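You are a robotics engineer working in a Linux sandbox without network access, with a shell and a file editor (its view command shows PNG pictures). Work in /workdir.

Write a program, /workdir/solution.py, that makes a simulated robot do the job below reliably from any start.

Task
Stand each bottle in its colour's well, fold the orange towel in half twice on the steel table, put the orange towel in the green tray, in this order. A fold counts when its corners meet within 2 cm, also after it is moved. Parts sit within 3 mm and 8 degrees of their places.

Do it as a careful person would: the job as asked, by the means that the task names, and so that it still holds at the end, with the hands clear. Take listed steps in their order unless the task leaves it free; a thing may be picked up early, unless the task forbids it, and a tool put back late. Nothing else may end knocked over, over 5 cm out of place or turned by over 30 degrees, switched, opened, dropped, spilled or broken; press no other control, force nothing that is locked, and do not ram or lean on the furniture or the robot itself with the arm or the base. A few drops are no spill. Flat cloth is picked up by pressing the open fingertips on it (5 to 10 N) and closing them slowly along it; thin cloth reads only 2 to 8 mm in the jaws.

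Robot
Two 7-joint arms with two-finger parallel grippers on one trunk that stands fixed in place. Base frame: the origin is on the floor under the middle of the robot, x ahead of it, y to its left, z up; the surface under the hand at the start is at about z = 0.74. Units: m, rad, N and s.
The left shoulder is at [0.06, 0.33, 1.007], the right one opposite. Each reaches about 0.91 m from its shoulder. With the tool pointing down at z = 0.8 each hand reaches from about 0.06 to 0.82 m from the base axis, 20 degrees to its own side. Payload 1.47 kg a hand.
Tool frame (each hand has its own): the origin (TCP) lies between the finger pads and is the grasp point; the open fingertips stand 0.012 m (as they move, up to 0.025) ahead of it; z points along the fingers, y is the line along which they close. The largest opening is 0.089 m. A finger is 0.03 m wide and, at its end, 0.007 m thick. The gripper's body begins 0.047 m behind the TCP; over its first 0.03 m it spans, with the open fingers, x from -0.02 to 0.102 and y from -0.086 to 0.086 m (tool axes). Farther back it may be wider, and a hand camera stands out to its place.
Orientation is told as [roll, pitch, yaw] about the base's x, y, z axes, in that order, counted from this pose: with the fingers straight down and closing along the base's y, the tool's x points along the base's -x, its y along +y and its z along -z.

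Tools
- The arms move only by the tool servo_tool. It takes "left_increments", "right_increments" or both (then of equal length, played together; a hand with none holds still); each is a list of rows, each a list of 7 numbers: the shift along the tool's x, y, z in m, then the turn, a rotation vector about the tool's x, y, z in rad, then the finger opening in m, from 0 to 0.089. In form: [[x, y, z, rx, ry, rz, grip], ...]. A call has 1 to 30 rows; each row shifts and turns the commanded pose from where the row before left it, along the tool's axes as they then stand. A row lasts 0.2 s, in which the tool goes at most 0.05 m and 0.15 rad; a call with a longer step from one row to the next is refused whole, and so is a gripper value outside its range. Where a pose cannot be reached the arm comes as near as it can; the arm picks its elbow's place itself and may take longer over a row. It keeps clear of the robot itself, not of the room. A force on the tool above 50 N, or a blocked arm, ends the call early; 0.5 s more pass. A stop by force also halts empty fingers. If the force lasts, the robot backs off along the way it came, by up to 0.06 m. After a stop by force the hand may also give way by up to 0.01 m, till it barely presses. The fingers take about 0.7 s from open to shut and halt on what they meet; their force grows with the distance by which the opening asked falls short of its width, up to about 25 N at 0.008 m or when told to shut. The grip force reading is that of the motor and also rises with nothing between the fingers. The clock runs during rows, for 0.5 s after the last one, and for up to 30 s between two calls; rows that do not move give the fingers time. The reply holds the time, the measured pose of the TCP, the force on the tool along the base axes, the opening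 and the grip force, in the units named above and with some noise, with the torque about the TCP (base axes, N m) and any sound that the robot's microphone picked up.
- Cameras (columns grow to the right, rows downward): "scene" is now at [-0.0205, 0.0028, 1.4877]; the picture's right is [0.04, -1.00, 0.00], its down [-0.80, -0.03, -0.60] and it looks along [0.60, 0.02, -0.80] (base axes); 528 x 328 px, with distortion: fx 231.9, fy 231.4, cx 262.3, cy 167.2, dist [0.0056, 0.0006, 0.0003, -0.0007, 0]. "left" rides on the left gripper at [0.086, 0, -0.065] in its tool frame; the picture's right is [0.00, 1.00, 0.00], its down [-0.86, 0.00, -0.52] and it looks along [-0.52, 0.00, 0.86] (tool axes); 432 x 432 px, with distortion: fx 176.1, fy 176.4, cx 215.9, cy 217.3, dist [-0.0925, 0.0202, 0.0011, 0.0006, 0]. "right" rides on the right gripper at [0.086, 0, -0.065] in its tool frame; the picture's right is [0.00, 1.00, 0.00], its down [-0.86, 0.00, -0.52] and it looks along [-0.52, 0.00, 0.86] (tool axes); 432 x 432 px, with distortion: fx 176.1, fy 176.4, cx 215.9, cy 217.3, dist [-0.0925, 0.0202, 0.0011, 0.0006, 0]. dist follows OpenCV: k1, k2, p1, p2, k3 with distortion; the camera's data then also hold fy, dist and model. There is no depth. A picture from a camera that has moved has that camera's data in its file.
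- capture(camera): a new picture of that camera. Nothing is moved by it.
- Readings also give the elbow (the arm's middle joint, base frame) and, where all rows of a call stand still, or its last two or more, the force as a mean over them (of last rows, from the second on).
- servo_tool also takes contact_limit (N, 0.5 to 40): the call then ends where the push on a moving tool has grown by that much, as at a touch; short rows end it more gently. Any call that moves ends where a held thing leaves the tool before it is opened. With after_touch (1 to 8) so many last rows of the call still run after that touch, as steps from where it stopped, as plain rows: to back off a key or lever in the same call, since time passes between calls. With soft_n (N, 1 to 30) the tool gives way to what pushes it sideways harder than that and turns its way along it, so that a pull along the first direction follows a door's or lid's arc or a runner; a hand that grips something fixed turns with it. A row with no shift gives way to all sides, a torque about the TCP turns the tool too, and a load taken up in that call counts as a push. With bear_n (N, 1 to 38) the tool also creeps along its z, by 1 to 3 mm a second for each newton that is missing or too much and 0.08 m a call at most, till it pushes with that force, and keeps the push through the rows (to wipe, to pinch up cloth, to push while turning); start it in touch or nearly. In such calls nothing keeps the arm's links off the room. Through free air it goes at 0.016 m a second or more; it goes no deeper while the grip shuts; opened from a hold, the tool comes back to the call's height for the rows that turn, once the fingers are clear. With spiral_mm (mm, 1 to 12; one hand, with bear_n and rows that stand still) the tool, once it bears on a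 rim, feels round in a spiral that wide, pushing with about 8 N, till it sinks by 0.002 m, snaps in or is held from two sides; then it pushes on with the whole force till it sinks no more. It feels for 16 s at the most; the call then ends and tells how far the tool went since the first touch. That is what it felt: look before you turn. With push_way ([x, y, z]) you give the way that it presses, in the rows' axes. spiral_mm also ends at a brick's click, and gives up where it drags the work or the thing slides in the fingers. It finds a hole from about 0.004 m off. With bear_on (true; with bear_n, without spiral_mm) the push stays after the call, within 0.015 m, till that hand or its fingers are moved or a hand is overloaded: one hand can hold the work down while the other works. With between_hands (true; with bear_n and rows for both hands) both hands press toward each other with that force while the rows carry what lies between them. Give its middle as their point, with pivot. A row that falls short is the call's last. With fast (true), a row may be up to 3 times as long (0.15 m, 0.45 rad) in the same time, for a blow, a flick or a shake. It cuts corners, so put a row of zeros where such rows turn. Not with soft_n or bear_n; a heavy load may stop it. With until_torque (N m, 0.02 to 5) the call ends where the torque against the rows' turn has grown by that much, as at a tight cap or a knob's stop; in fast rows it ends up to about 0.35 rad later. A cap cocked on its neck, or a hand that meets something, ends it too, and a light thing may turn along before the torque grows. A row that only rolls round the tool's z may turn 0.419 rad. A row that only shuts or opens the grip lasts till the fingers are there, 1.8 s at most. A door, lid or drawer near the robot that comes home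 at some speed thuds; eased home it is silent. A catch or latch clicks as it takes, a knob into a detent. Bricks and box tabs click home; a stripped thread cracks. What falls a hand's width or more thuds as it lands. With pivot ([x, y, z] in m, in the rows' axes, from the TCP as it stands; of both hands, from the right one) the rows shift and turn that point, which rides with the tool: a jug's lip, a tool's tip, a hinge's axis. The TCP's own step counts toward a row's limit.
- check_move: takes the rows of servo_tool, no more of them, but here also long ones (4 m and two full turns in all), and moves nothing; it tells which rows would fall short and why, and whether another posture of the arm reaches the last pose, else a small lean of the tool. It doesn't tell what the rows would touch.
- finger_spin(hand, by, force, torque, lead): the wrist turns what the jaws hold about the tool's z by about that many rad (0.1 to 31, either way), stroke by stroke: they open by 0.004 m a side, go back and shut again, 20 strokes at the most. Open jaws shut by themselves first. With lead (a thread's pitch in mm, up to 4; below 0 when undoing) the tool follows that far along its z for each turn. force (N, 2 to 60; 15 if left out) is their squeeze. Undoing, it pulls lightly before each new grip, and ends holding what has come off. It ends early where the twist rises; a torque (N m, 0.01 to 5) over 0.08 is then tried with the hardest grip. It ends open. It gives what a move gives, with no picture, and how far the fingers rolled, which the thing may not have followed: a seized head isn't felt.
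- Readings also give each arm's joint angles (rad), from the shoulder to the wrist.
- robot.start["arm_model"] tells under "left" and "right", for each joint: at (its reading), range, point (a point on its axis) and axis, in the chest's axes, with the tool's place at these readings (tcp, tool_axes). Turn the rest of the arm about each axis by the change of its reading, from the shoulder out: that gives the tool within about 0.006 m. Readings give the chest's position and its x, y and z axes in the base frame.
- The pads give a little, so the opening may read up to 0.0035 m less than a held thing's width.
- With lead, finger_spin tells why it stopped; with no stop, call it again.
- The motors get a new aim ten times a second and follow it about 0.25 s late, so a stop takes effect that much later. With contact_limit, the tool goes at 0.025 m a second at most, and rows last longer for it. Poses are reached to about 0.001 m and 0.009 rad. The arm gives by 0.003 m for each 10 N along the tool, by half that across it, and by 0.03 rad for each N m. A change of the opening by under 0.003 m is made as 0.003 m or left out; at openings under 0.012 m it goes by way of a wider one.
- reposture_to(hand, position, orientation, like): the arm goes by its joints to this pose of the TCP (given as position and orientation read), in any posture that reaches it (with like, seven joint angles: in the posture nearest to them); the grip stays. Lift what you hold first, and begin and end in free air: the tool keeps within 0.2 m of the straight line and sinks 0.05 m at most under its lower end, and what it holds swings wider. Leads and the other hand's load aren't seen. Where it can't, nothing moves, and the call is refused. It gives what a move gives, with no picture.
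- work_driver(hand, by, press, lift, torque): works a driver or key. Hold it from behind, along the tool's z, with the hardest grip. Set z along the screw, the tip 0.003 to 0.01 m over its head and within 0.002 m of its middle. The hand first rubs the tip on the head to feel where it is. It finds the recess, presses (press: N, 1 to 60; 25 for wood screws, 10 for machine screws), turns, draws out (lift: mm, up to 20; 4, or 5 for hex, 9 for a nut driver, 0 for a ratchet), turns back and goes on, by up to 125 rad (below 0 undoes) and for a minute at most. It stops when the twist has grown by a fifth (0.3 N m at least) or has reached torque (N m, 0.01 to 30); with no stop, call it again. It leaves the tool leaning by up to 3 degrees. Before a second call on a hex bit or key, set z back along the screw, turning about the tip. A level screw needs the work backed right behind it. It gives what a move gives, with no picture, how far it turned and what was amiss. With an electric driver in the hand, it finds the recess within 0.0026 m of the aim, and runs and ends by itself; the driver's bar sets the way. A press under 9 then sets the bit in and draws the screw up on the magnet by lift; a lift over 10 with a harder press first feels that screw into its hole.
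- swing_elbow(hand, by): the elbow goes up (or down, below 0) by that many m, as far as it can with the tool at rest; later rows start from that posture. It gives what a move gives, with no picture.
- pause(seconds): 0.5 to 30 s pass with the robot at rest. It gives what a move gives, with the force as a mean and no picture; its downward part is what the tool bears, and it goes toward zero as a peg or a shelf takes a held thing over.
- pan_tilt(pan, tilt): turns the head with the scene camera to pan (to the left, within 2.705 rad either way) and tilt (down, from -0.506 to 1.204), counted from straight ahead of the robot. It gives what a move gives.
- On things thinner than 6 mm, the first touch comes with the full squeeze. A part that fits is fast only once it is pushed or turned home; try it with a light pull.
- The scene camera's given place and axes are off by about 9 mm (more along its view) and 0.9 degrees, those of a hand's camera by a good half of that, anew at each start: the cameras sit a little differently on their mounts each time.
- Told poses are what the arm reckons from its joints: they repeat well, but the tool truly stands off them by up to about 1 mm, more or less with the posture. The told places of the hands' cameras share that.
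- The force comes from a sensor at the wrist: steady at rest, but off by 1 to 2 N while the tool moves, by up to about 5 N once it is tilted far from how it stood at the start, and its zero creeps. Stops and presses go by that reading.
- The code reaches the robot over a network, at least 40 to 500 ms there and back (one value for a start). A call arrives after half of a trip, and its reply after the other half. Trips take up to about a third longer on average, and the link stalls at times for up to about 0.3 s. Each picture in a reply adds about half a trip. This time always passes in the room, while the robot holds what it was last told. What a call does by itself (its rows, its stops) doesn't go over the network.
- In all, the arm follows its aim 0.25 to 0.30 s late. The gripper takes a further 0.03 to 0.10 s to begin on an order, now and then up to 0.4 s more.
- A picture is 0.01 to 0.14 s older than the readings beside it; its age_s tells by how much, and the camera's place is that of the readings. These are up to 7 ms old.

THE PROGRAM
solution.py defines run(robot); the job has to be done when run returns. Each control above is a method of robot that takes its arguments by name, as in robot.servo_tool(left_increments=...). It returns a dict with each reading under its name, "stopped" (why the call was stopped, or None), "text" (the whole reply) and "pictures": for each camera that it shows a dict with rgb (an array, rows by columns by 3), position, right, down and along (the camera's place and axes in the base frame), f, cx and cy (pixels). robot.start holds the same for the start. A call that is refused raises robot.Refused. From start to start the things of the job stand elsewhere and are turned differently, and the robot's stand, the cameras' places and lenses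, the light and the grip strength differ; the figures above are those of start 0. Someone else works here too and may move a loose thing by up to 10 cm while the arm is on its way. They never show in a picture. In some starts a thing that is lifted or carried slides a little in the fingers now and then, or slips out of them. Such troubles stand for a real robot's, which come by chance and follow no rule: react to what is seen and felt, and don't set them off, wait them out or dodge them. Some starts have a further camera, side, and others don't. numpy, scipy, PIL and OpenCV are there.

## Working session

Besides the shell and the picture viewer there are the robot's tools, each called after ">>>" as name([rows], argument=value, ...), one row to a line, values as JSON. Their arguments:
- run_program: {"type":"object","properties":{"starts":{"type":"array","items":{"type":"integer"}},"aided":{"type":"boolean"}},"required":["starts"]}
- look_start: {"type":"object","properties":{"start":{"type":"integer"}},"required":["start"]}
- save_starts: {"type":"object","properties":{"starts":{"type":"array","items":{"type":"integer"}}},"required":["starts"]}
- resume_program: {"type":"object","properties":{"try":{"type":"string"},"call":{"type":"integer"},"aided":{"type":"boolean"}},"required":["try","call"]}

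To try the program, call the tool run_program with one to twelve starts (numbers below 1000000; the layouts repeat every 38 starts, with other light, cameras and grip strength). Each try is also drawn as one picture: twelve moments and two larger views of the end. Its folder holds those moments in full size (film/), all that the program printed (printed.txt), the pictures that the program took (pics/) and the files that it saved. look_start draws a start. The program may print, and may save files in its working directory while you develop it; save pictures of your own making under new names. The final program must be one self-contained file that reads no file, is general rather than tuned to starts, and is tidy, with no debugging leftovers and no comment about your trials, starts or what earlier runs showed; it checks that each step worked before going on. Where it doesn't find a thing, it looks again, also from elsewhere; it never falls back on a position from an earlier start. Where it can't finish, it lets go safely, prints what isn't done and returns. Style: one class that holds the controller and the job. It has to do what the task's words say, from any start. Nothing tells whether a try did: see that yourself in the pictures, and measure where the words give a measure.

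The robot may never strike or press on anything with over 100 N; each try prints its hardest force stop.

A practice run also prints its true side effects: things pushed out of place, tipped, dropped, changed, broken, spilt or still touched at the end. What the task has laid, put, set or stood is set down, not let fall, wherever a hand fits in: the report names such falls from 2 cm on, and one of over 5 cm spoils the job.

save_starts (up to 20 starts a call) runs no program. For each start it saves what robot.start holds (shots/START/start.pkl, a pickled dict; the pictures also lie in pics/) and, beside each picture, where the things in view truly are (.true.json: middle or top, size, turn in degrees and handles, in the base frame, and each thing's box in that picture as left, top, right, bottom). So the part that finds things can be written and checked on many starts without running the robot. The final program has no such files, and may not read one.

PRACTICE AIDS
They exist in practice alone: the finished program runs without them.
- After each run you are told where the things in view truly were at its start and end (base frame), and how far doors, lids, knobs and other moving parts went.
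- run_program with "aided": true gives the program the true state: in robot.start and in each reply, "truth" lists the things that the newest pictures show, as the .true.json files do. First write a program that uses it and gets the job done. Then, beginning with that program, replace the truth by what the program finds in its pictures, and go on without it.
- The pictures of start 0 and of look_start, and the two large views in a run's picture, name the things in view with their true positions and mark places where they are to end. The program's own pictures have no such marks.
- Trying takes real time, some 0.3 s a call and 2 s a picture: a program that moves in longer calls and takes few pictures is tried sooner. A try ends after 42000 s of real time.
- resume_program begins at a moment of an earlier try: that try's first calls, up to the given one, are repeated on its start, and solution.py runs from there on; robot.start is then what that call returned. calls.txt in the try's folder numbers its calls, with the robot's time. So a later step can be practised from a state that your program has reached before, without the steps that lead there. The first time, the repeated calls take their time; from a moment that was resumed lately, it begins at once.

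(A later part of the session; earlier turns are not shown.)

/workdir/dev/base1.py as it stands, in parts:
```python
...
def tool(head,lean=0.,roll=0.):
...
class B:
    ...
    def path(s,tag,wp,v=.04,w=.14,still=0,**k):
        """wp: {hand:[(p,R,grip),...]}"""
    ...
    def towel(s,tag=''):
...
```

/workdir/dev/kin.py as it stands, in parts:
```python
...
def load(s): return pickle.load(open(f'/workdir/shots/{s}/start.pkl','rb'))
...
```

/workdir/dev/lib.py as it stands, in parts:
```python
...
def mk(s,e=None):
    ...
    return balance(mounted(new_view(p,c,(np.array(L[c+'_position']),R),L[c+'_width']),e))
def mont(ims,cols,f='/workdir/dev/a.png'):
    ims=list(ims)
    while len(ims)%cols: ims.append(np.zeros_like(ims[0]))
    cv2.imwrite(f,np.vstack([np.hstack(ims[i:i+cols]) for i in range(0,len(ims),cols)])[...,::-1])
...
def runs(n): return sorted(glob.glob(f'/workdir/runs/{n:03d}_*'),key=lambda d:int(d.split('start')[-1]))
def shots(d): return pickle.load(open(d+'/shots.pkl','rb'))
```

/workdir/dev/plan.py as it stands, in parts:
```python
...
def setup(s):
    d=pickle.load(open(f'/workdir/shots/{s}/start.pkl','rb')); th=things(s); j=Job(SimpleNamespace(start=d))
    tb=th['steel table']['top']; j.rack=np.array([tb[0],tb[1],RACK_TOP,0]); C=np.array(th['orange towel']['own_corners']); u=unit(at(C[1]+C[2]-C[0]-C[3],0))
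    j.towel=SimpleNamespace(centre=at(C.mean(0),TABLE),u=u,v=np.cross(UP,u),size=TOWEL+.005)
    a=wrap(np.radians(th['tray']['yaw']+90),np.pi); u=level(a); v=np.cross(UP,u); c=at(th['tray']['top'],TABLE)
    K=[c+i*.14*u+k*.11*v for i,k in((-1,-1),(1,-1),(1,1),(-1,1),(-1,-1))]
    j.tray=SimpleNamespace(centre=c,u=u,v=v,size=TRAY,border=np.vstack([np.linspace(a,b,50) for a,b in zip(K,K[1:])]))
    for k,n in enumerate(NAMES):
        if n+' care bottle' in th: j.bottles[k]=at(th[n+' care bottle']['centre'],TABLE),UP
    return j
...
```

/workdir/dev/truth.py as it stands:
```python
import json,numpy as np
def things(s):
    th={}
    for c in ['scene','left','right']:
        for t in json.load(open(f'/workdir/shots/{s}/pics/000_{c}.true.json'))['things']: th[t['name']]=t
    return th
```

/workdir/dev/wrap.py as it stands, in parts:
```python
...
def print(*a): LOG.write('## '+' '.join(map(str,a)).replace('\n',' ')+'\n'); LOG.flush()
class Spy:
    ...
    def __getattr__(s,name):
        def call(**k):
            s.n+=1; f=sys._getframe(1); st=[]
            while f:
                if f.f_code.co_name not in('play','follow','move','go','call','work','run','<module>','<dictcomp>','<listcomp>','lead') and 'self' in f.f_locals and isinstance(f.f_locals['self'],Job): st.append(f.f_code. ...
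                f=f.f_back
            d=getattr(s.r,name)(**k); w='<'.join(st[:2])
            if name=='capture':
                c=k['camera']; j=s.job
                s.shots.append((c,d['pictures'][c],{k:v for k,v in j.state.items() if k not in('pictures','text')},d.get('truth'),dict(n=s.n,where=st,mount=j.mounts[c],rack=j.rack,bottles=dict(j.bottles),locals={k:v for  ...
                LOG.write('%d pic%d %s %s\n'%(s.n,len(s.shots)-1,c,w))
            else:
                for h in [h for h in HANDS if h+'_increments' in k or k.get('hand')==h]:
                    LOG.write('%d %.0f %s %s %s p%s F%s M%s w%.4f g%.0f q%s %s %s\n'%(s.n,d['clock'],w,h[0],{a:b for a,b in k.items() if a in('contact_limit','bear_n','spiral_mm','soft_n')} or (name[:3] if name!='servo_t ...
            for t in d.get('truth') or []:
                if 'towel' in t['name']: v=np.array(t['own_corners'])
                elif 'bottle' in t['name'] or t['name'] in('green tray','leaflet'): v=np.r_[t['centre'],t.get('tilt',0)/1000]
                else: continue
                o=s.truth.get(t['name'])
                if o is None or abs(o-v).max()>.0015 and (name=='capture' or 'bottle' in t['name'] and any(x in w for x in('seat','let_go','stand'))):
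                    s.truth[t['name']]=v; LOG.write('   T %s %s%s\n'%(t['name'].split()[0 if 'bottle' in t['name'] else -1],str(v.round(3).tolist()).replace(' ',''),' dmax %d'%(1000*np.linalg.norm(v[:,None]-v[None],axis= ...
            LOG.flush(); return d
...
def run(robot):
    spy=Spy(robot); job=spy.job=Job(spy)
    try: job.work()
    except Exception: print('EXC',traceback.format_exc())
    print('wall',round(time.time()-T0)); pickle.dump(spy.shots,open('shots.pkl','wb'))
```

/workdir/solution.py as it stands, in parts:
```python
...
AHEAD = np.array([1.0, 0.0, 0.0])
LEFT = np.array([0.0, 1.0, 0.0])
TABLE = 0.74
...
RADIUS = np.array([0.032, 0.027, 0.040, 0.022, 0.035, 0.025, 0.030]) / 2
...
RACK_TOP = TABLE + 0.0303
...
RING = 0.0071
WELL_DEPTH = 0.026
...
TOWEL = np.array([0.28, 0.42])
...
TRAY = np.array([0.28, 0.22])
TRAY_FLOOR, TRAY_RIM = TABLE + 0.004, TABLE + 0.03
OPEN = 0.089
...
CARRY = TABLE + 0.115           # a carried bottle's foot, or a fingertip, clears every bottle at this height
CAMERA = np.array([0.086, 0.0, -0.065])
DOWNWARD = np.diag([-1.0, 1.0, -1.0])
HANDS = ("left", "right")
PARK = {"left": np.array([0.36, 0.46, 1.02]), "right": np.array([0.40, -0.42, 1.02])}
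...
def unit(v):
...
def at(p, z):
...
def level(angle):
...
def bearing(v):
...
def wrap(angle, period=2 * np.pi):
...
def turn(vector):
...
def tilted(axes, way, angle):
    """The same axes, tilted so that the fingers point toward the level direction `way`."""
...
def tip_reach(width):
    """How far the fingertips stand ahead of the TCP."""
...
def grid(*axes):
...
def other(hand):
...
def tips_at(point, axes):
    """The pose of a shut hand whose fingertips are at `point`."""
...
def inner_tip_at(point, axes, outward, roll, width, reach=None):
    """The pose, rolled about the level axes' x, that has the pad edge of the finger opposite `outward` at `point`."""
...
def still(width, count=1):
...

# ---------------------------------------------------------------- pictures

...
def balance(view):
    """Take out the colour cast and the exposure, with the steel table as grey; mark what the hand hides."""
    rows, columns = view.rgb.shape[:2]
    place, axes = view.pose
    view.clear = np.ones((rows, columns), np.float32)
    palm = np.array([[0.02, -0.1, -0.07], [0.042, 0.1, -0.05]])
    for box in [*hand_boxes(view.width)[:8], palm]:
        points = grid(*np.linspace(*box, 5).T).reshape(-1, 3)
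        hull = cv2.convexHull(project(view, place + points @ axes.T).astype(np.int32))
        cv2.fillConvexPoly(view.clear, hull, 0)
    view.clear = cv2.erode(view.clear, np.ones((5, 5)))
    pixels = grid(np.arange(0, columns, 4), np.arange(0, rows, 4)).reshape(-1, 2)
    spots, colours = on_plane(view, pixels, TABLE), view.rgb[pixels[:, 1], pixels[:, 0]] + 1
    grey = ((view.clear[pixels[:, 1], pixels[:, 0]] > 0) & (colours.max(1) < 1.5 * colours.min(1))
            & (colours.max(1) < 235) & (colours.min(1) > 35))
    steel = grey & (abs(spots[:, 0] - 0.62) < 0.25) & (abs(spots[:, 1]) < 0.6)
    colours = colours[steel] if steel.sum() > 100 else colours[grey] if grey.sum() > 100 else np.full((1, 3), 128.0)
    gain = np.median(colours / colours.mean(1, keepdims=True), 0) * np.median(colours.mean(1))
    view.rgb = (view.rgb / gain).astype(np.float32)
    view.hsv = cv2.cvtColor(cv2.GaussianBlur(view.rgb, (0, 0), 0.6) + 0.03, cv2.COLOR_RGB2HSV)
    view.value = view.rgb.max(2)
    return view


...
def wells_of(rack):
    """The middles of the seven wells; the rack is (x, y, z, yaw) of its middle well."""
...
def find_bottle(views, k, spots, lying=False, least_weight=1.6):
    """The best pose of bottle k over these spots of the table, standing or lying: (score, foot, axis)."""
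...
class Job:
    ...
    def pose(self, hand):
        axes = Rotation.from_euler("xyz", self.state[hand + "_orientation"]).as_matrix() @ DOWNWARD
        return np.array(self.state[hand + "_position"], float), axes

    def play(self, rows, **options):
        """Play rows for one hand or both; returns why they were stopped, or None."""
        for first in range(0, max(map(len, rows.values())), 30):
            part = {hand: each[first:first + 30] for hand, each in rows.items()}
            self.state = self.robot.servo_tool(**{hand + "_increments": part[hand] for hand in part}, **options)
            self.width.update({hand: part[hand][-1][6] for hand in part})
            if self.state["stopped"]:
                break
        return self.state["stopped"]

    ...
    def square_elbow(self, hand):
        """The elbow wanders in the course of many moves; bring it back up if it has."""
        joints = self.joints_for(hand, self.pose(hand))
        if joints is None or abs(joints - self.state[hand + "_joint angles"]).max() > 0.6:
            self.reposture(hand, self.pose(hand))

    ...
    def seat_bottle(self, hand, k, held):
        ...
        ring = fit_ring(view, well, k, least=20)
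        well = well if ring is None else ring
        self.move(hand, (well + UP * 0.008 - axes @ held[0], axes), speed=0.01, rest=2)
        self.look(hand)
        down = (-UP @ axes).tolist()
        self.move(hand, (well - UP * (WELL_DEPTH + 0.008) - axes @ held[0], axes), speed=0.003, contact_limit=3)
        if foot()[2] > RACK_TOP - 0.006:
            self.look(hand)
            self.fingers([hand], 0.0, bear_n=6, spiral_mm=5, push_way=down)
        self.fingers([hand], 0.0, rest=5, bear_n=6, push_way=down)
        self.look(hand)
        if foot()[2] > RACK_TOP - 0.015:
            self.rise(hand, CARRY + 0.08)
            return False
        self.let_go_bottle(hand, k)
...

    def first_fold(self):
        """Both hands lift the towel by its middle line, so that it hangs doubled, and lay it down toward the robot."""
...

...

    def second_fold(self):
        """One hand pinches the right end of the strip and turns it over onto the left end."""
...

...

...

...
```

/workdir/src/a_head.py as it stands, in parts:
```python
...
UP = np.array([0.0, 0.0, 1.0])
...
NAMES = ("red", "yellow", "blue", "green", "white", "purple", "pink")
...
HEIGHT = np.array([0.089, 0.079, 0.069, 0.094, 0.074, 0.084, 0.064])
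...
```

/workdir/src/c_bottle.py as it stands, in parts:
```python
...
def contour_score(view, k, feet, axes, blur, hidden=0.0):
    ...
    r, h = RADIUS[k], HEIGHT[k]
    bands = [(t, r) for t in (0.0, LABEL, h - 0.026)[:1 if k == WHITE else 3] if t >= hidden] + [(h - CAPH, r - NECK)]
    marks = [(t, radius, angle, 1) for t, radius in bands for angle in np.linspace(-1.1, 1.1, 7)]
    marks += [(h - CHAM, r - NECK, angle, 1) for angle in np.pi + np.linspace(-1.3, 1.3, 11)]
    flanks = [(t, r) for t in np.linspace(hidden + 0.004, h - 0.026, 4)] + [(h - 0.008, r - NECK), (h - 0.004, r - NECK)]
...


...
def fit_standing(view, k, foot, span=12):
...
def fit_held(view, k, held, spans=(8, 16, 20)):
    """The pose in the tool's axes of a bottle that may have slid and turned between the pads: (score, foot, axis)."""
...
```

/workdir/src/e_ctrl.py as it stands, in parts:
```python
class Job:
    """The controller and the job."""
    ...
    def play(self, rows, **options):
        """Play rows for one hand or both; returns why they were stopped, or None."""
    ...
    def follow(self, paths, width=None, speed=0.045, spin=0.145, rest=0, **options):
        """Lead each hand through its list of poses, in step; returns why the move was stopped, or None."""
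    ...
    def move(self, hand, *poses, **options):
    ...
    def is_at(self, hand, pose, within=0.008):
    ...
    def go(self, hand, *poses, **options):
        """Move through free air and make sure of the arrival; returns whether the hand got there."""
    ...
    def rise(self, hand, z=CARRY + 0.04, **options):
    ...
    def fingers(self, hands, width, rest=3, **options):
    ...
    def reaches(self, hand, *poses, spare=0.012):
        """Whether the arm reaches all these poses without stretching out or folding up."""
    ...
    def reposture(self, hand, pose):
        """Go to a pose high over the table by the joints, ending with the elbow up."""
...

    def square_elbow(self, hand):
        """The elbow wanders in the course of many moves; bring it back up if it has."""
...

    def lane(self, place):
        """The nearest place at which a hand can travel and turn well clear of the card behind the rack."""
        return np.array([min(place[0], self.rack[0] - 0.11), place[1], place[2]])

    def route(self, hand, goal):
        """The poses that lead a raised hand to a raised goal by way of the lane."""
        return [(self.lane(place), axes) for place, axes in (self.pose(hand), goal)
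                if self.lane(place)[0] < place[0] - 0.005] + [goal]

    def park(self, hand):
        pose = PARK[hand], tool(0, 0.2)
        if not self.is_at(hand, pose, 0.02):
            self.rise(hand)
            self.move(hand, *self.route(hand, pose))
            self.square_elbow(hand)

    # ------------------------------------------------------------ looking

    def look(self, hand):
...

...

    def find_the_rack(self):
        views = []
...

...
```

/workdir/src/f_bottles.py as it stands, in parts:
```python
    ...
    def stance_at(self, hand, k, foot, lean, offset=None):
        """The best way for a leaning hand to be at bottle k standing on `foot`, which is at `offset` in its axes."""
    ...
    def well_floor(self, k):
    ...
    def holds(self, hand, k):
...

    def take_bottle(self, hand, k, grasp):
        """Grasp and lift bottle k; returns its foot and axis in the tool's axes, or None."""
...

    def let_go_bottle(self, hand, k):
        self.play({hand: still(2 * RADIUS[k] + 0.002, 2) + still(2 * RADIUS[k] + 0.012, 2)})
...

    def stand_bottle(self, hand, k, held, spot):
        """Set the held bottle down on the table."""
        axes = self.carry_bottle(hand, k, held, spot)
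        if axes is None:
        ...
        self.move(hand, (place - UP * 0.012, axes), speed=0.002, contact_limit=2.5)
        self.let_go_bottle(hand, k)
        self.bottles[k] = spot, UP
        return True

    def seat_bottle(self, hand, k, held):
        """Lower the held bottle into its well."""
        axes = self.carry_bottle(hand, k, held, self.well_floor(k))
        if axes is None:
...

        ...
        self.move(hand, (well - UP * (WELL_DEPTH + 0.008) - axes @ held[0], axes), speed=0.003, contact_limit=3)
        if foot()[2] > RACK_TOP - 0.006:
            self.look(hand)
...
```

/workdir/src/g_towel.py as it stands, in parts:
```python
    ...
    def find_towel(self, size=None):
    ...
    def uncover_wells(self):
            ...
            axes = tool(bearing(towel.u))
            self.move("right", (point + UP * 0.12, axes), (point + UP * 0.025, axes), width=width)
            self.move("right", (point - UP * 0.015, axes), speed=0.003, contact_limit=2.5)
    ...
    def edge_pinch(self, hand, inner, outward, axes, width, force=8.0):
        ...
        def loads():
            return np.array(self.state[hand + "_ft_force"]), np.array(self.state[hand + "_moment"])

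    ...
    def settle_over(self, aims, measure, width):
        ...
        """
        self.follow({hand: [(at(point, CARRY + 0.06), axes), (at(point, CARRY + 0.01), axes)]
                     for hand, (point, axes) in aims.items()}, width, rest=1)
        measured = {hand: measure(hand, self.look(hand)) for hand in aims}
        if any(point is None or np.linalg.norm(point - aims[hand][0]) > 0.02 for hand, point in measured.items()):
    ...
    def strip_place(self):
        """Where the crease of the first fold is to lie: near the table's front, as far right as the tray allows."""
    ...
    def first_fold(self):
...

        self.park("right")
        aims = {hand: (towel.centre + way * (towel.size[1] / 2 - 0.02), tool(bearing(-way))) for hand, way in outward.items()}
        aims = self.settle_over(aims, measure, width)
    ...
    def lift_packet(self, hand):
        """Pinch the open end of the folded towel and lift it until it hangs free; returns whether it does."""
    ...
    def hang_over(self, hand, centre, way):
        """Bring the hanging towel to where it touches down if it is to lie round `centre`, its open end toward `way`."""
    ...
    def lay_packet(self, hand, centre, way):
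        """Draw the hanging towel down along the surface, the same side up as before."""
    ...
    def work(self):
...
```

```bash
cd /workdir; sed -i 's/r - NECK/CAP[k]/g; s/h - CAPH/h - 0.015/; s/h - CHAM/h/' src/c_bottle.py; sed -i 's/^NECK = .*/CAP = 0.9 * RADIUS - 0.0008     # the radius of each cap/; /^CAPH, CHAM/d' src/a_head.py; cd dev; python3 t13.py | cut -c1-230; cat > t14.py <<'E'
from lib import *
for d in runs(int(sys.argv[1])):
    S=shots(d)
    for i,s in enumerate(S):
        if s[4]['where'][1:2]==['seat_bottle'] and s[2][s[0]+'_gripper_force']>10 and s[2][s[0]+'_position'][2]>.84:
            L=s[4]['locals']; k=L['k']; t=[t for t in s[3] if t['name'].startswith(NAMES[k])][0]; v=mk(s); t0=time.time()
            sc,f,a=fit_held(v,k,L['held']); t0=time.time()-t0; p,R=v.pose
            true=(np.array(t['centre'])-UP*HEIGHT[k]/2-p)@R
            print(d[-3:],i,NAMES[k][:3],'%.2f'%sc,'belief',((L['held'][0]-true)*1000).round(1),'fit',((f-true)*1000).round(1),'ang %.3f'%np.cross(a,UP@R)[1],t['tilt'],'%.1fs'%t0)
E
python3 t14.py 19
```

```text
760 15 pin z0.884 w0.089 0.72 false -0.14 [ 0.2 -1.2] | 760 20 pin z0.884 w0.089 0.72 false -0.14 [ 0.5 -2.2] | 760 21 pin z0.842 w0.042 0.79 false 0.08 [ 0.2 -1.2] | 760 22 pin z0.797 w0.042 0.93 false 0.14 [ 0.2 -1.2] | 760 23 p
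760 29 blu z0.885 w0.089 0.79 false -0.20 [-0.7  0. ] | 760 30 blu z0.842 w0.052 0.86 false 0.04 [-0.2 -0.5] | 760 31 blu z0.796 w0.052 0.78 false 0.00 [-0.2  0.2] | 760 32 blu z0.796 w0.039 0.62 false 0.00 [-0.5  0.5]
760 39 whi z0.884 w0.089 1.04 false -0.14 [-0.5 -0.2] | 760 40 whi z0.845 w0.047 1.10 false 0.05 [-0.7 -0.2] | 760 41 whi z0.798 w0.047 0.95 false 0.09 [-0.7 -0.5] | 760 42 whi z0.798 w0.034 0.63 false 0.02 [-0.7 -0.2]
760 48 yel z0.885 w0.089 0.92 false 0.07 [-1.  -0.7] | 760 49 yel z0.849 w0.039 0.97 false 0.05 [-1.2 -0.7] | 760 50 yel z0.804 w0.039 0.77 false 0.04 [-1.7 -0.7] | 760 51 yel z0.804 w0.027 0.53 false 0.02 [-0.7 -0.5]
760 57 pur z0.884 w0.088 0.84 false -0.07 [-0.2  0. ] | 760 58 pur z0.854 w0.036 0.92 false -0.01 [ 0.  -0.5] | 760 59 pur z0.809 w0.036 0.89 false 0.07 [-0.2 -0.5] | 760 60 pur z0.809 w0.025 0.54 false 0.03 [-0.2 -1. ]
760 61 pur z0.884 w0.089 0.78 false -0.12 [-0.5  0.2] | 760 62 pur z0.854 w0.037 0.92 false 0.00 [-0.2  0.2] | 760 63 pur z0.809 w0.037 0.95 false 0.08 [-0.7  0. ] | 760 64 pur z0.809 w0.025 0.56 false 0.04 [-0.7 -0.2]
760 70 red z0.884 w0.089 0.95 false -0.05 [-0.5 -0.2] | 760 71 red z0.859 w0.044 1.02 false 0.01 [-0.8 -0.2] | 760 72 red z0.814 w0.044 0.99 false 0.02 [-1.  -0.2] | 760 73 red z0.814 w0.031 0.64 false 0.04 [-1.2 -1. ]
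760 79 gre z0.885 w0.089 0.99 false 0.10 [ 0.  -0.5] | 760 80 gre z0.864 w0.034 1.04 false 0.03 [-0.2 -0.7] | 760 81 gre z0.819 w0.034 0.87 false -0.01 [ 0. -1.] | 760 82 gre z0.819 w0.022 0.53 false 0.05 [ 0.  -0.5]
774 16 pin z0.885 w0.089 0.93 false -0.12 [1.  0.3] | 774 17 pin z0.843 w0.042 1.01 false 0.03 [1.2 0.3] | 774 18 pin z0.797 w0.042 0.95 false 0.14 [1. 0.] | 774 19 pin z0.797 w0.030 0.67 false 0.04 [ 1.  -0.5]
774 26 blu z0.885 w0.089 0.84 false -0.18 [0.5 0.2] | 774 31 blu z0.884 w0.089 0.78 false -0.19 [0.7 0. ] | 774 36 blu z0.885 w0.089 0.80 false -0.20 [1.  0.2] | 774 41 blu z0.885 w0.089 0.83 false -0.17 [1.2 0. ] | 774 46 whi z0.
774 50 whi z0.884 w0.089 1.18 false -0.13 [0.7 0. ] | 774 51 whi z0.844 w0.047 1.23 false 0.06 [ 0.5 -0.2] | 774 52 whi z0.798 w0.047 1.02 false 0.07 [ 0.5 -0.2] | 774 53 whi z0.799 w0.034 0.73 false 0.03 [ 0.2 -0.2]
774 59 yel z0.885 w0.089 1.10 false 0.02 [ 0.5 -0.2] | 774 60 yel z0.849 w0.039 1.10 false -0.03 [ 0.2 -0.2] | 774 61 yel z0.804 w0.039 0.95 false 0.11 [ 0.5 -0.2] | 774 62 yel z0.804 w0.027 0.67 false 0.05 [0.2 0. ]
774 68 pur z0.884 w0.089 1.09 false 0.63 [ 0.8 -1. ] | 774 69 pur z0.855 w0.037 1.14 false 0.62 [ 0.5 -0.8] | 774 70 pur z0.808 w0.037 1.07 false 0.41 [ 0.5 -0.5] | 774 71 pur z0.808 w0.025 0.72 false 0.38 [ 1.2 -0.5]
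774 77 red z0.885 w0.089 1.15 false -0.03 [ 1.  -0.5] | 774 78 red z0.858 w0.043 1.18 false 0.04 [ 1.  -0.5] | 774 79 red z0.815 w0.043 1.08 false 0.15 [ 0.8 -0.5] | 774 80 red z0.815 w0.031 0.77 false 0.21 [ 0.5 -0.3]
774 86 gre z0.884 w0.089 1.02 false 0.01 [ 0.7 -0.7] | 774 87 gre z0.863 w0.034 1.10 false 0.07 [ 1.  -0.5] | 774 88 gre z0.818 w0.034 1.10 false 0.18 [ 0.5 -0.5] | 774 89 gre z0.819 w0.022 0.75 false 0.24 [ 1.  -0.2]
774 95 blu z0.884 w0.089 0.95 false -0.17 [1. 0.] | 774 96 blu z0.839 w0.052 1.05 false -0.01 [ 1.  -0.2] | 774 97 blu z0.795 w0.052 0.96 false 0.02 [ 0.5 -0.2] | 774 98 blu z0.795 w0.039 0.65 false -0.02 [ 0.5 -0.5]
760 24 pin 0.55 belief [-0.3  0.1 -0.3] fit [-20.5   0.1   2.9] ang 0.141 0 0.1s
760 25 pin 0.59 belief [-0.6 -0.4 -0.1] fit [ 2.6 -0.4  9.8] ang -0.262 0 0.1s
760 33 blu 0.66 belief [-5.   0.3 -3. ] fit [2.  0.2 3.8] ang -0.093 0 0.1s
760 34 blu 0.62 belief [-5.6 -0.4 -3.1] fit [ 3.1 -0.4  7.6] ang -0.214 0 0.1s
760 43 whi 0.69 belief [-0.1  0.6 -0.7] fit [-1.3  0.6  1.2] ang -0.013 1 0.1s
760 44 whi 0.72 belief [-0.5 -0.3 -0.6] fit [12.2 -0.3  4.2] ang -0.211 1 0.1s
760 52 yel 0.58 belief [-0.7  0.2  0.2] fit [1.3 0.2 1. ] ang -0.047 1 0.1s
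760 53 yel 0.63 belief [-1.  -0.1  0.5] fit [-2.  -0.1  2. ] ang -0.015 1 0.1s
760 54 yel 0.61 belief [-0.9 -0.3  0.6] fit [ 3.9 -0.3  0.8] ang -0.091 1 0.1s
760 65 pur 0.57 belief [-0.2 -0.  -0.3] fit [-1.1 -0.   1.3] ang -0.014 1 0.1s
760 66 pur 0.54 belief [ 0.3 -0.1 -0.8] fit [12.4 -0.1  3.1] ang -0.202 0 0.1s
760 67 pur 0.66 belief [-0.6  0.1 -0.2] fit [1.5 0.  2.7] ang -0.073 0 0.1s
760 74 red 0.63 belief [-0.2 -0.   1. ] fit [-1.  -0.   1.5] ang -0.008 0 0.1s
760 75 red 0.59 belief [ 0.2 -0.6 -1. ] fit [-0.6 -0.6  0.8] ang -0.015 0 0.1s
760 76 red 0.62 belief [ 0.5 -0.1 -0. ] fit [ 3.7 -0.1  1. ] ang -0.054 0 0.1s
760 83 gre 0.49 belief [-0.8  0.3  0.3] fit [-0.5  0.3  0.3] ang 0.002 0 0.1s
760 84 gre 0.35 belief [-0.5  0.2 -0. ] fit [-0.5  0.2 -1. ] ang 0.028 0 0.1s
760 85 gre 0.45 belief [0.1 0.7 0.2] fit [ 13.9   0.7 -14.8] ang -0.153 1 0.1s
774 20 pin 0.59 belief [-0.2 -0.2 -0. ] fit [16.9 -0.2  4.6] ang -0.264 0 0.1s
774 21 pin 0.62 belief [-1.1  0.2 -0.4] fit [14.7  0.2  3.8] ang -0.239 0 0.1s
774 54 whi 0.75 belief [0.8 0.5 0.5] fit [-0.4  0.5  0.2] ang 0.017 1 0.1s
774 55 whi 0.82 belief [1.  0.3 0.2] fit [7.7 0.3 2.9] ang -0.116 1 0.1s
774 63 yel 0.85 belief [1.5 0.1 0.7] fit [-2.   0.1  1.9] ang 0.006 0 0.1s
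774 64 yel 0.75 belief [ 1.1  0.4 -0.7] fit [-2.9  0.4  1.8] ang 0.004 0 0.1s
774 72 pur 0.63 belief [ 0.2 -0.5 -0.4] fit [-1.8 -0.5  0.4] ang -0.003 1 0.1s
774 73 pur 0.52 belief [ 0.6  0.6 -0. ] fit [-1.5  0.6  0.2] ang 0.006 1 0.1s
774 74 pur 0.72 belief [ 0.5  0.5 -0.2] fit [-1.3  0.5 -0.1] ang 0.010 1 0.1s
774 81 red 0.76 belief [ 1.  -0.3  0.5] fit [-1.  -0.3  1.5] ang 0.007 0 0.1s
774 82 red 0.63 belief [0.9 0.7 0.4] fit [-1.3  0.7  0.4] ang 0.026 0 0.1s
774 83 red 0.71 belief [ 1.   0.4 -0. ] fit [-0.2  0.4  1. ] ang -0.001 0 0.1s
774 90 gre 0.70 belief [-0.2  0.3 -0.3] fit [-0.5  0.3  0.2] ang 0.009 0 0.1s
774 91 gre 0.72 belief [-0.1 -0.3 -0.3] fit [ 0.1 -0.3  0.2] ang 0.000 0 0.1s
774 92 gre 0.74 belief [ 0.1  0.3 -0.3] fit [1.6 0.3 0.9] ang -0.024 0 0.1s
774 99 blu 0.67 belief [ 0.1 -0.2 -0.6] fit [-1.8 -0.2  0.7] ang 0.001 0 0.1s
774 100 blu 0.70 belief [0.6 0.1 0. ] fit [-0.8  0.1  1.3] ang -0.010 0 0.1s
```

```bash
cd /workdir; grep -n "def variant" -A6 dev/base1.py; python3 - <<'E'
def sub(f,a,b,new):
    s=open(f).read(); i=s.index(a); j=s.index(b,i) if b else len(s); open(f,'w').write(s[:i]+new+s[j:])
sub('src/e_ctrl.py','    def square_elbow(','    # ------------------------------------------------------------ looking','''    def lane(self, place):
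        """The nearest place at which a hand can travel and turn well clear of the bottles and of the card behind them."""
        return np.array([min(place[0], self.rack[0] - 0.14), place[1], max(place[2], CARRY + 0.1)])

    def travel(self, hand, goal, **options):
        """Bring a hand to the lane in front of a goal; it goes by the joints, since rows let the elbow wander."""
        place, axes = self.pose(hand)
        poses = [(at(place, self.lane(place)[2]), axes), (self.lane(place), axes)]
        if np.linalg.norm(poses[1][0] - place) > 0.005 or options:
            self.move(hand, *poses, **options)
        self.reposture(hand, (self.lane(goal[0]), goal[1]))

    def park(self, hand):
        pose = PARK[hand], tool(0, 0.2)
        if not self.is_at(hand, pose, 0.02):
            self.travel(hand, pose)

''')
sub('src/e_ctrl.py','        self.rise(hand)\n        self.move(hand, (place, tool(head, lean))','    def find_the_rack','''        pose = place, tool(head, lean)
        self.travel(hand, pose)
        self.move(hand, pose, width=OPEN, rest=1)
        return self.look(hand)

''')
sub('src/f_bottles.py','    def take_bottle(','    def let_go_bottle(','''    def bottle_under(self, hand, k):
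        """Measure bottle k again from close above; returns its foot, or None if it is no longer there."""
        foot, axis = self.bottles[k]
        view = self.look(hand)
        if axis[2] > 0.7:
            score, foot, _ = fit_standing(view, k, foot)
        else:
            spots = at(foot + axis * 0.013, TABLE) + grid(*[np.arange(-0.012, 0.0121, 0.003)] * 2, [0.0]).reshape(-1, 3)
            score, foot, _ = find_bottle([view], k, spots, lying=True, least_weight=0.01)
        print("under", round(score, 2), foot)
        return foot if score > (0.45 if axis[2] > 0.7 else 0.3) else None

    def take_bottle(self, hand, k, grasp):
        """Grasp and lift bottle k; returns its foot and axis in the tool's axes, or None."""
        foot, axis = self.bottles[k]
        reach, axes = grasp[0] - foot, grasp[1]
        width = 2 * RADIUS[k] + (0.012 if axis[2] > 0.7 else 0.02)
        self.park(other(hand))
        self.travel(hand, grasp)
        for z, opening in ((CARRY + 0.035, OPEN), (grasp[0][2] + 0.042, width)):
            if not self.go(hand, (at(foot + reach, z), axes), width=opening, speed=0.025, rest=1):
                return None
            foot = self.bottle_under(hand, k)
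            if foot is None:
                return None
        if self.move(hand, (foot + reach + UP * 0.035, axes), (foot + reach, axes), speed=0.005, contact_limit=3):
            return None
        self.play({hand: still(2 * RADIUS[k] + 0.004, 2) + still(2 * RADIUS[k] - 0.002, 2) + still(0.0, 2)})
        if not self.holds(hand, k):
            self.fingers([hand], width + 0.006)
            return None
        place, axes = self.pose(hand)
        self.look(hand)
        self.move(hand, (place + UP * 0.01, axes), (place + UP * (CARRY - TABLE), axes), speed=0.025)
        self.look(hand)
        return ((foot - place) @ axes * [1, 0, 1], axis @ axes) if self.holds(hand, k) else None

    def carry_bottle(self, hand, k, held, foot):
        """Bring the held bottle upright over `foot`; returns how it is held and the hand's axes there, or None."""
        for _ in range(3):
            offset, upright = held
            pose = self.stance_at(hand, k, foot, np.arctan2(upright[0], -upright[2]), offset)[1]
            if pose is None:
                return None
            self.travel(hand, (pose[0] + UP * (CARRY + 0.04 - foot[2]), pose[1]))
            if not self.holds(hand, k):
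                return None
            view = self.look(hand)
            before, after = fit_held(view, k, held, (2, 2, 0)), fit_held(view, k, held)
            print("held", held, before, after)
            if after[0] < before[0] + 0.15:
                break
            held = after[1:]
        goal = foot - pose[1] @ held[0] + UP * (CARRY + 0.01 - foot[2]), pose[1]
        return (held, pose[1]) if self.go(hand, goal, speed=0.03) and self.holds(hand, k) else None

''')
sub('src/f_bottles.py','        axes = self.carry_bottle(hand, k, held, spot)','        self.let_go_bottle(hand, k)\n        self.bottles[k] = spot','''        carried = self.carry_bottle(hand, k, held, spot)
        if carried is None:
            return False
        held, axes = carried
        place = spot - axes @ held[0]
        self.move(hand, (place + UP * 0.03, axes), speed=0.025)
        self.move(hand, (place - UP * 0.012, axes), speed=0.003, contact_limit=2.5)
''')
sub('src/f_bottles.py','        axes = self.carry_bottle(hand, k, held, self.well_floor(k))','        if foot()[2] > RACK_TOP - 0.006','''        carried = self.carry_bottle(hand, k, held, self.well_floor(k))
        if carried is None:
            return False
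        held, axes = carried
        well, down = wells_of(self.rack)[k], (-UP @ axes).tolist()

        def foot():
            place, turned = self.pose(hand)
            return place + turned @ held[0]

        self.move(hand, (well + UP * 0.03 - axes @ held[0], axes), speed=0.02, rest=1)
        self.look(hand)
        self.move(hand, (well - UP * (WELL_DEPTH + 0.008) - axes @ held[0], axes), speed=0.004, contact_limit=3)
''')
sub('src/g_towel.py','        self.follow({hand: [(at(point, CARRY + 0.06), axes)','        measured = {','''        for hand, aim in aims.items():
            self.travel(hand, aim)
        self.follow({hand: [(at(point, CARRY + 0.01), axes)] for hand, (point, axes) in aims.items()}, width, rest=1)
''')
s=open('src/g_towel.py').read()
s=s.replace('''        self.park("right")
        aims = {hand: (towel.centre''','''        self.park("right")
        aims = {hand: (towel.centre''')
s=s.replace('''            self.move("right", (point + UP * 0.12, axes), (point + UP * 0.025, axes), width=width)''','''            self.travel("right", (point, axes))
            self.move("right", (point + UP * 0.025, axes), width=width)''')
open('src/g_towel.py','w').write(s)
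E
cat > dev/exp18.py <<'E'
import os,re
class Exp(Job):
    kind=0
    def release_end(self,hand,inner,outward,axes):
        P=lambda ahead,z,r,w: inner_tip_at(inner+outward*ahead+UP*z,axes,outward,r,w)
        k=self.kind; r,z,W={0:(-.35,.014,.035),1:(0,.011,.035),2:(-.35,.014,.035),3:(-.35,.014,.05),4:(-.35,.014,.035)}[k]
        if k==4:
            self.move(hand,P(0,z,r,.008),speed=.015); self.fingers([hand],.02); p,R=self.pose(hand)
            self.move(hand,(p-outward*.06+UP*.012,R),(at(p-outward*.06,CARRY+.03),axes),speed=.02); return
        self.move(hand,P(0,z,r,.008),speed=.015)
        ws=np.linspace(.016,W,6); Q=[self.pose(hand)]+[P(0,z,r,w) for w in ws]
        self.play({hand:[*map(row,Q,Q[1:],ws)]+still(W,2)})
        if k==0: self.move(hand,P(.04,.014,r,W),P(.05,.04,r,W),speed=.01)
        if k==1: self.move(hand,P(.035,.011,0,W),P(.04,.04,0,W),speed=.01)
        if k==2: self.move(hand,P(0,.005,r,W),speed=.003,contact_limit=3); self.move(hand,P(0,.014,r,W),P(.02,.05,r,W),speed=.01)
        if k==3: self.move(hand,P(.0,.012,0,W),speed=.01,spin=.07); self.fingers([hand],W,bear_n=4)
        self.rise(hand)
    def peek(self,hand,centre,way,tag):
        axes=tool(bearing(way)-np.pi/2,.3); self.move(hand,(at(centre+way*.06-level(bearing(way)-np.pi/2)*.08,.87),axes),rest=1)
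        v=self.look(hand); C=np.array([t for t in self.robot.shots[-1][3] if 'towel' in t['name']][0]['own_corners'])
        print('RES',tag,'kind',self.kind,'pic',len(self.robot.shots)-1,'dmax %d'%(1000*np.linalg.norm(C[:,None]-C[None],axis=2).max()),'along',((C-C[3])@way*1000).round().tolist()[:3],'z',((C[:,2]-C[3,2])*1000).round().tolist()[:3])
        return C
    def stroke(self,hand,centre,way,side,z):
        axes=tool(bearing(way)-np.pi/2); R=tilted(axes,-way,.4); c=centre+axes[:,0]*side
        self.move(hand,tips_at(c+UP*.06,R),width=0.)
        self.move(hand,tips_at(c+UP*z,R),tips_at(c+way*.11+UP*z,R),speed=.01); print('strokeF',self.state[hand+'_ft_force'])
        self.rise(hand)
    def put_towel_in_tray(self):
        n=int(re.findall(r'\d+',os.getcwd())[-1]) if 0 else int(abs(self.robot.start['left_position'][0]*1e4+self.robot.start['right_position'][1]*1e4))
        for c in range(3):
            p=self.towel; self.kind=(n+c)%4
            hand='left' if not self.reaches('right',inner_tip_at(p.centre+p.u*.01+p.v*.055+UP*.006,tool(bearing(p.u)),p.v,.3,.012),spare=.005) else 'right'
            centre=at(p.centre,TABLE); centre[0]=self.strip_place()[0]+.07
            if c==2 and n%2: self.kind=4
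            if self.lift_packet(hand) and self.hang_over(hand,centre,LEFT):
                self.lay_packet(hand,centre,LEFT); C=self.peek(hand,centre,LEFT,'cycle%d'%c)
                if c==2 or np.linalg.norm(C[:,None]-C[None],axis=2).max()>.018:
                    self.stroke(hand,centre,LEFT,.035,.010); self.peek(hand,centre,LEFT,'stroke')
            self.find_towel()
        self.kind=(n+3)%4
        r=Job.put_towel_in_tray(self); self.peek('right',at(self.tray.centre,TRAY_FLOOR),self.tray.u,'tray'); return r
Job0=Job
def run(robot):
    spy=Spy(robot); job=spy.job=Exp(spy)
    try: job.work()
    except Exception: print('EXC',traceback.format_exc())
    print('wall',round(time.time()-T0)); pickle.dump(spy.shots,open('shots.pkl','wb'))
E
sed -i "s/'go','call'/'go','reposture','fingers','look','call'/; s/sys._getframe(2).f_locals.items()/{**sys._getframe(3).f_locals,**sys._getframe(2).f_locals}.items()/" dev/wrap.py
cat src/[a-g]_*.py dev/wrap.py dev/exp18.py > solution.py; python3 -c "import solution"; rm -f log.txt; grep -n "square_elbow\|route(" src/*.py; which pyflakes pylint flake8 ruff
```

```text
which: no pyflakes in (/usr/local/sbin:/usr/local/bin:/usr/sbin:/usr/bin:/sbin:/bin)
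which: no pylint in (/usr/local/sbin:/usr/local/bin:/usr/sbin:/usr/bin:/sbin:/bin)
which: no flake8 in (/usr/local/sbin:/usr/local/bin:/usr/sbin:/usr/bin:/sbin:/bin)
which: no ruff in (/usr/local/sbin:/usr/local/bin:/usr/sbin:/usr/bin:/sbin:/bin)
```

```bash
cd /workdir/dev; cat > mock.py <<'E'
"""Crude stand-in robot: catches coding errors only. usage: mock.py layout [events]"""
import sys,os,pickle,colorsys,numpy as np
os.makedirs('/tmp/mock',exist_ok=True); sys.path.insert(0,'/workdir/dev')
from truth import things
TH=things(int(sys.argv[1])); EV=dict(a.split('=') for a in sys.argv[2:]); os.chdir('/tmp/mock')
exec(compile(open('/workdir/solution.py').read(),'/workdir/solution.py','exec'))
COL=np.array([[170,25,20],[200,165,20],[40,90,200],[40,140,45],[225,225,222],[115,45,170],[220,90,135]],float)
class Mock:
    class Refused(Exception): pass
    def __init__(s):
        s.start=pickle.load(open(f'/workdir/shots/{sys.argv[1]}/start.pkl','rb')); s.t=0; s.n={}
        s.P={h:(np.array(s.start[h+'_position']),Rotation.from_euler('xyz',s.start[h+'_orientation']).as_matrix()@DOWNWARD) for h in HANDS}
        s.w={h:OPEN for h in HANDS}; s.held={}; s.cloth=set()
        tb=TH['steel table']['top']; s.rack=np.array([tb[0],tb[1],RACK_TOP,0]); s.wells=wells_of(s.rack)
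        s.B={k:(at(TH[n+' care bottle']['centre'],TABLE),UP) for k,n in enumerate(NAMES)}
        C=np.array(TH['orange towel']['own_corners']); s.towel=[at(C.mean(0),TABLE),unit(at(C[1]+C[2]-C[0]-C[3],0)),TOWEL.copy()]
        s.towel[0][0]=min(s.towel[0][0],tb[0]-.2)
        s.tray=[at(TH['tray']['top'],TABLE),level(wrap(np.radians(TH['tray']['yaw']+90),np.pi)),TRAY]
        s.pic=s.start['pictures']['left']; p=s.pic
        K=np.array([[p['f'],0,p['cx']],[0,p['fy'],p['cy']],[0,0,1]]); px=grid(np.arange(432.),np.arange(432.))[...,::-1].reshape(-1,1,2).copy()
        s.rays=np.c_[cv2.undistortPointsIter(px,K,np.array(p['dist']),None,None,(1,12,0)).reshape(-1,2),np.ones(432*432)]
    def event(s,name):
        s.n[name]=s.n.get(name,0)+1; return str(s.n[name]) in EV.get(name,'').split(',')
    def truth(s):
        c,u,z=s.towel; v=np.cross(UP,u)
        return [dict(name=NAMES[k]+' care bottle',centre=(f+a*HEIGHT[k]/2).tolist(),tilt=np.degrees(np.arccos(np.clip(a[2],-1,1)))) for k,(f,a) in s.B.items()]+[dict(name='orange towel',own_corners=[(c+u*z[0]/2+v*z[1]/2).tolist()]*4)]
    def reply(s,stop=None):
        d={'clock':s.t,'stopped':stop,'text':'','truth':s.truth(),'pictures':{}}
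        for h,(p,R) in s.P.items():
            d.update({h+'_position':p.round(4).tolist(),h+'_orientation':Rotation.from_matrix(R@DOWNWARD).as_euler('xyz').tolist(),h+'_width':s.w[h],h+'_ft_force':[0,0,0],h+'_moment':[0,0,0],h+'_gripper_force':25*(h in s.held),h+'_joint angles':[0]*7})
        return d
    def floor(s,k,f):
        if np.hypot(*(f-s.wells[k])[:2])<.002: return RACK_TOP-WELL_DEPTH
        return RACK_TOP if abs(f[0]-s.rack[0])<.04 and abs(f[1]-s.rack[1])<.2 else TABLE
    def put(s,h,p,R):
        stop=None
        if h in s.held:
            k,o,a=s.held[h]; f=p+R@o; gap=s.floor(k,f)-f[2]
            if gap>5e-4: p=p+UP*gap; stop='force'
            s.B[k]=p+R@o,R@a
        elif p[2]+R[2,2]*tip_reach(s.w[h])<TABLE-.002: p=at(p,TABLE-R[2,2]*tip_reach(s.w[h])); stop='force'
        s.P[h]=p,R; return stop
    def servo_tool(s,**k):
        rows={h:k[h+'_increments'] for h in HANDS if h+'_increments' in k}; stop=None
        assert len({len(r) for r in rows.values()})==1
        for h,rs in rows.items():
            assert 1<=len(rs)<=30
            for r in rs:
                assert np.isfinite(r).all() and np.linalg.norm(r[:3])<=.05 and np.linalg.norm(r[3:6])<=.15 and 0<=r[6]<=.089,r
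                p,R=s.P[h]; s.t+=.2; stop=s.put(h,p+R@r[:3],R@turn(r[3:6])); p,R=s.P[h]
                if h in s.held:
                    b=s.held[h][0]
                    if r[6]>2*RADIUS[b]:
                        del s.held[h]; f,a=s.B[b]; assert f[2]-s.floor(b,f)<.004,'DROPPED'; s.B[b]=at(f,s.floor(b,f)),UP
                else:
                    for b,(f,a) in s.B.items():
                        o,ax=(f-p)@R,a@R
                        if r[6]<2*RADIUS[b]<=s.w[h]+1e-6 and np.linalg.norm(np.cross(o,ax))<.016 and 0<-o@ax<HEIGHT[b]+.005: s.held[h]=b,o*[1,0,1],ax
                if r[6]<.002 and h not in s.held and p[2]<.78 and s.w[h]>.01 and not s.event('miss'): s.cloth.add(h)
                if r[6]>.01: s.cloth.discard(h)
                s.w[h]=2*RADIUS[s.held[h][0]] if h in s.held else .007 if h in s.cloth else r[6]
                if stop and 'bear_n' not in k: break
                stop=None
            if 'spiral_mm' in k and h in s.held:
                b=s.held[h][0]; d=s.wells[b]-s.B[b][0]
                if np.hypot(*d[:2])<.005: s.put(h,s.P[h][0]+d-UP*.03,s.P[h][1])
            if h not in s.held and s.P[h][0][2]<.9:
                for b,(f,a) in s.B.items():
                    if np.hypot(*(f-s.P[h][0])[:2])<.02 and f[2]<TABLE+.001 and s.event('move'): s.B[b]=f+[-.03,.03,0],a
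        return s.reply(stop)
    def reposture_to(s,hand,position,orientation,like=None):
        s.t+=3; R=Rotation.from_euler('xyz',orientation).as_matrix()@DOWNWARD
        if like is None: print('REFUSED',hand,position); raise s.Refused()
        if hand in s.held:
            k,o,a=s.held[hand]
            if s.event('slide'): T=turn([0,.15,0]); s.held[hand]=k,T@(o-a*.008),T@a
            if s.event('drop'):
                del s.held[hand]; s.w[hand]=0; s.B[k]=at(s.B[k][0]+[-.02,0.02,0],TABLE+RADIUS[k]),level(float(EV.get('yaw',1))); return s.reply('held thing left')
        s.put(hand,np.array(position),R); return s.reply()
    def pause(s,seconds): return s.reply()
    def capture(s,camera):
        p,R=s.P[camera]; o=p+R@CAMERA; A=R@np.array([[0,1,0],[-.8572,0,-.515],[-.515,0,.8572]]).T; d=s.rays@A.T
        im=np.full((len(d),3),120.); dz=np.minimum(d[:,2],-1e-3); depth=(TABLE-o[2])/dz
        def plane(z): t=(z-o[2])/dz; return t,o+d*t[:,None]
        for (c,u,size),z,col in((s.tray,TRAY_RIM,[105,135,85]),(s.towel,TABLE+.003,[230,105,40])):
            if s.cloth and col[0]>200 and size[0]<.2 and (size[1]<.3 or abs(p[1]-c[1]+.1)<.08): continue
            t,X=plane(z); im[(abs((X-c)@np.array([u,np.cross(UP,u)]).T)<size/2).all(1)]=col
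        t,X=plane(RACK_TOP); m=(abs(X-s.rack[:3])[:,:2]<[.033,.195]).all(1); im[m]=60; depth[m]=t[m]
        for k,w in enumerate(s.wells):
            r=np.linalg.norm(X-w,axis=1); im[r<RADIUS[k]+RING]=COL[k]; im[r<RADIUS[k]+.0005]=25
        for k,(f,a) in s.B.items():
            c=f+a*HEIGHT[k]/2-o; I=np.where(np.linalg.norm(np.cross(d,c),axis=1)<.055*np.linalg.norm(d,axis=1))[0]; D=d[I]; q=o-f
            Dp,qp=D-np.outer(D@a,a),q-(q@a)*a
            for r,lo,hi in((RADIUS[k],0,HEIGHT[k]-.015),(CAP[k],HEIGHT[k]-.015,HEIGHT[k])):
                AA=(Dp*Dp).sum(1); BB=Dp@qp; disc=BB*BB-AA*(qp@qp-r*r); t=(-BB-np.sqrt(abs(disc)))/AA; h=q@a+t*(D@a)
                hits=[(t,(disc>0)&(h>lo)&(h<hi),h)]
                for e in(lo,hi): t=(e-q@a)/(D@a+1e-12); hits.append((t,np.linalg.norm(qp+Dp*t[:,None],axis=1)<r,0*t+e))
                for t,m,h in hits:
                    m=m&(t>0)&(t<depth[I]); depth[I[m]]=t[m]
                    im[I[m]]=35 if lo else np.where(((h[m]>.027)&(h[m]<HEIGHT[k]-.026))[:,None],215,COL[k])
        rgb=np.clip(cv2.GaussianBlur(im.reshape(432,432,3),(0,0),.7)+np.random.randn(432,432,3)*2,0,255).astype(np.uint8)
        return {'pictures':{camera:{**s.pic,'rgb':rgb,'position':o,'right':A[:,0],'down':A[:,1],'along':A[:,2]}},'truth':s.truth()}
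M=Mock()
def hook(name,after):
    old=getattr(Job,name)
    def new(self,*a,**k):
        n=M.n.get('miss',0); r=old(self,*a,**k)
        if not set(map(str,range(n+1,M.n.get('miss',0)+1)))&set(EV.get('miss','').split(',')): after(self,*a)
        return r
    setattr(Job,name,new)
hook('first_fold',lambda j: setattr(M,'towel',[j.strip_place()+AHEAD*.07,AHEAD,TOWEL/[2,1]]))
hook('second_fold',lambda j: setattr(M,'towel',[M.towel[0]+LEFT*.1,AHEAD,TOWEL/2]))
hook('lay_packet',lambda j,h,c,way: setattr(M,'towel',[at(c,TABLE),np.cross(way,UP),TOWEL/2]))
run(M)
sys.stdout.write('seated %s t=%.0f\n'%([int(np.linalg.norm(M.B[k][0]-M.wells[k]+UP*WELL_DEPTH)<.003) for k in range(7)],M.t))
E
time python3 mock.py 0; grep '^##' /tmp/mock/log.txt | cut -c1-200 | awk 'NR<14||NR>30'
```

```text
seated [1, 1, 1, 1, 1, 1, 1] t=399
## rack [0.69   0.05   0.7703 0.0002] {'left': array([-0.    , -0.    , -0.    , -0.0001,  0.    , -0.0001]), 'right': array([-0.0001,  0.0001,  0.0001,  0.0005,  0.0004,  0.    ])}
## pink left 0.7798124251245524 None [0.647  0.359  0.7973] (array([0.647, 0.359, 0.74 ]), array([0., 0., 1.]))
## under 1.02 [0.6468 0.3593 0.74  ]
## under 1.08 [0.647 0.359 0.74 ]
## held (array([-0.0249, -0.    ,  0.0517]), array([ 0.435 , -0.    , -0.9004])) (np.float64(0.9034675250694277), array([-0.026 ,  0.    ,  0.0534]), array([ 0.4244, -0.    , -0.9055])) (np.float64(0.
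## blue left 0.5750613398678502 None [0.494  0.585  0.7967] (array([0.494, 0.585, 0.74 ]), array([0., 0., 1.]))
## under 1.12 [0.494  0.5848 0.74  ]
## under 1.18 [0.494 0.585 0.74 ]
## held (array([-0.0246, -0.    ,  0.051 ]), array([ 0.435 , -0.    , -0.9004])) (np.float64(0.9842363267100369), array([-0.0245, -0.    ,  0.0513]), array([ 0.4284, -0.    , -0.9036])) (np.float64(0.
## white left 0.5953225442445627 None [0.4523 0.4628 0.799 ] (array([0.4523, 0.4628, 0.74  ]), array([0., 0., 1.]))
## under 1.29 [0.4523 0.463  0.74  ]
## under 1.31 [0.452 0.463 0.74 ]
## held (array([-0.0257,  0.    ,  0.0531]), array([ 0.435 , -0.    , -0.9004])) (np.float64(0.9357846482864204), array([-0.0256, -0.    ,  0.054 ]), array([ 0.4197, -0.    , -0.9077])) (np.float64(0.
## towel [0.4654 0.0506 0.74  ] [0.2812 0.4208] 0.9882412352436302
## towel [ 0.422  -0.0112  0.74  ] [0.1419 0.4204] 0.9810391040645816
## peek 0.0
## flip end [0.432 0.199 0.74 ] [0.4293 0.1963 0.74  ]
## towel [0.422  0.0887 0.74  ] [0.142  0.2111] 0.9761205828690578
## fold True
## packet edge [0.427 0.192 0.74 ]
## peek 0.0
## RES cycle0 kind 0 pic 82 dmax 0 along [0.0, 0.0, 0.0] z [0.0, 0.0, 0.0]
## packet edge [0.4274 0.1936 0.74  ]
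## peek 0.0
## RES cycle1 kind 1 pic 86 dmax 0 along [0.0, 0.0, 0.0] z [0.0, 0.0, 0.0]
## packet edge [0.4274 0.196  0.74  ]
## peek 0.0
## RES cycle2 kind 2 pic 90 dmax 0 along [0.0, 0.0, 0.0] z [0.0, 0.0, 0.0]
## strokeF [0, 0, 0]
## RES stroke kind 2 pic 91 dmax 0 along [0.0, 0.0, 0.0] z [0.0, 0.0, 0.0]
## packet edge [0.4275 0.1977 0.74  ]
## peek 0.0
## tray [ 0.5871 -0.3731  0.74  ] (array([ 0.5869, -0.3723,  0.74  ]), array([0.283 , 0.2237]), np.False_)
## RES tray kind 3 pic 97 dmax 0 along [0.0, 0.0, 0.0] z [0.0, 0.0, 0.0]
## tray True
## wall 25
real	0m25.721s
user	0m36.283s
sys	0m0.675s
```

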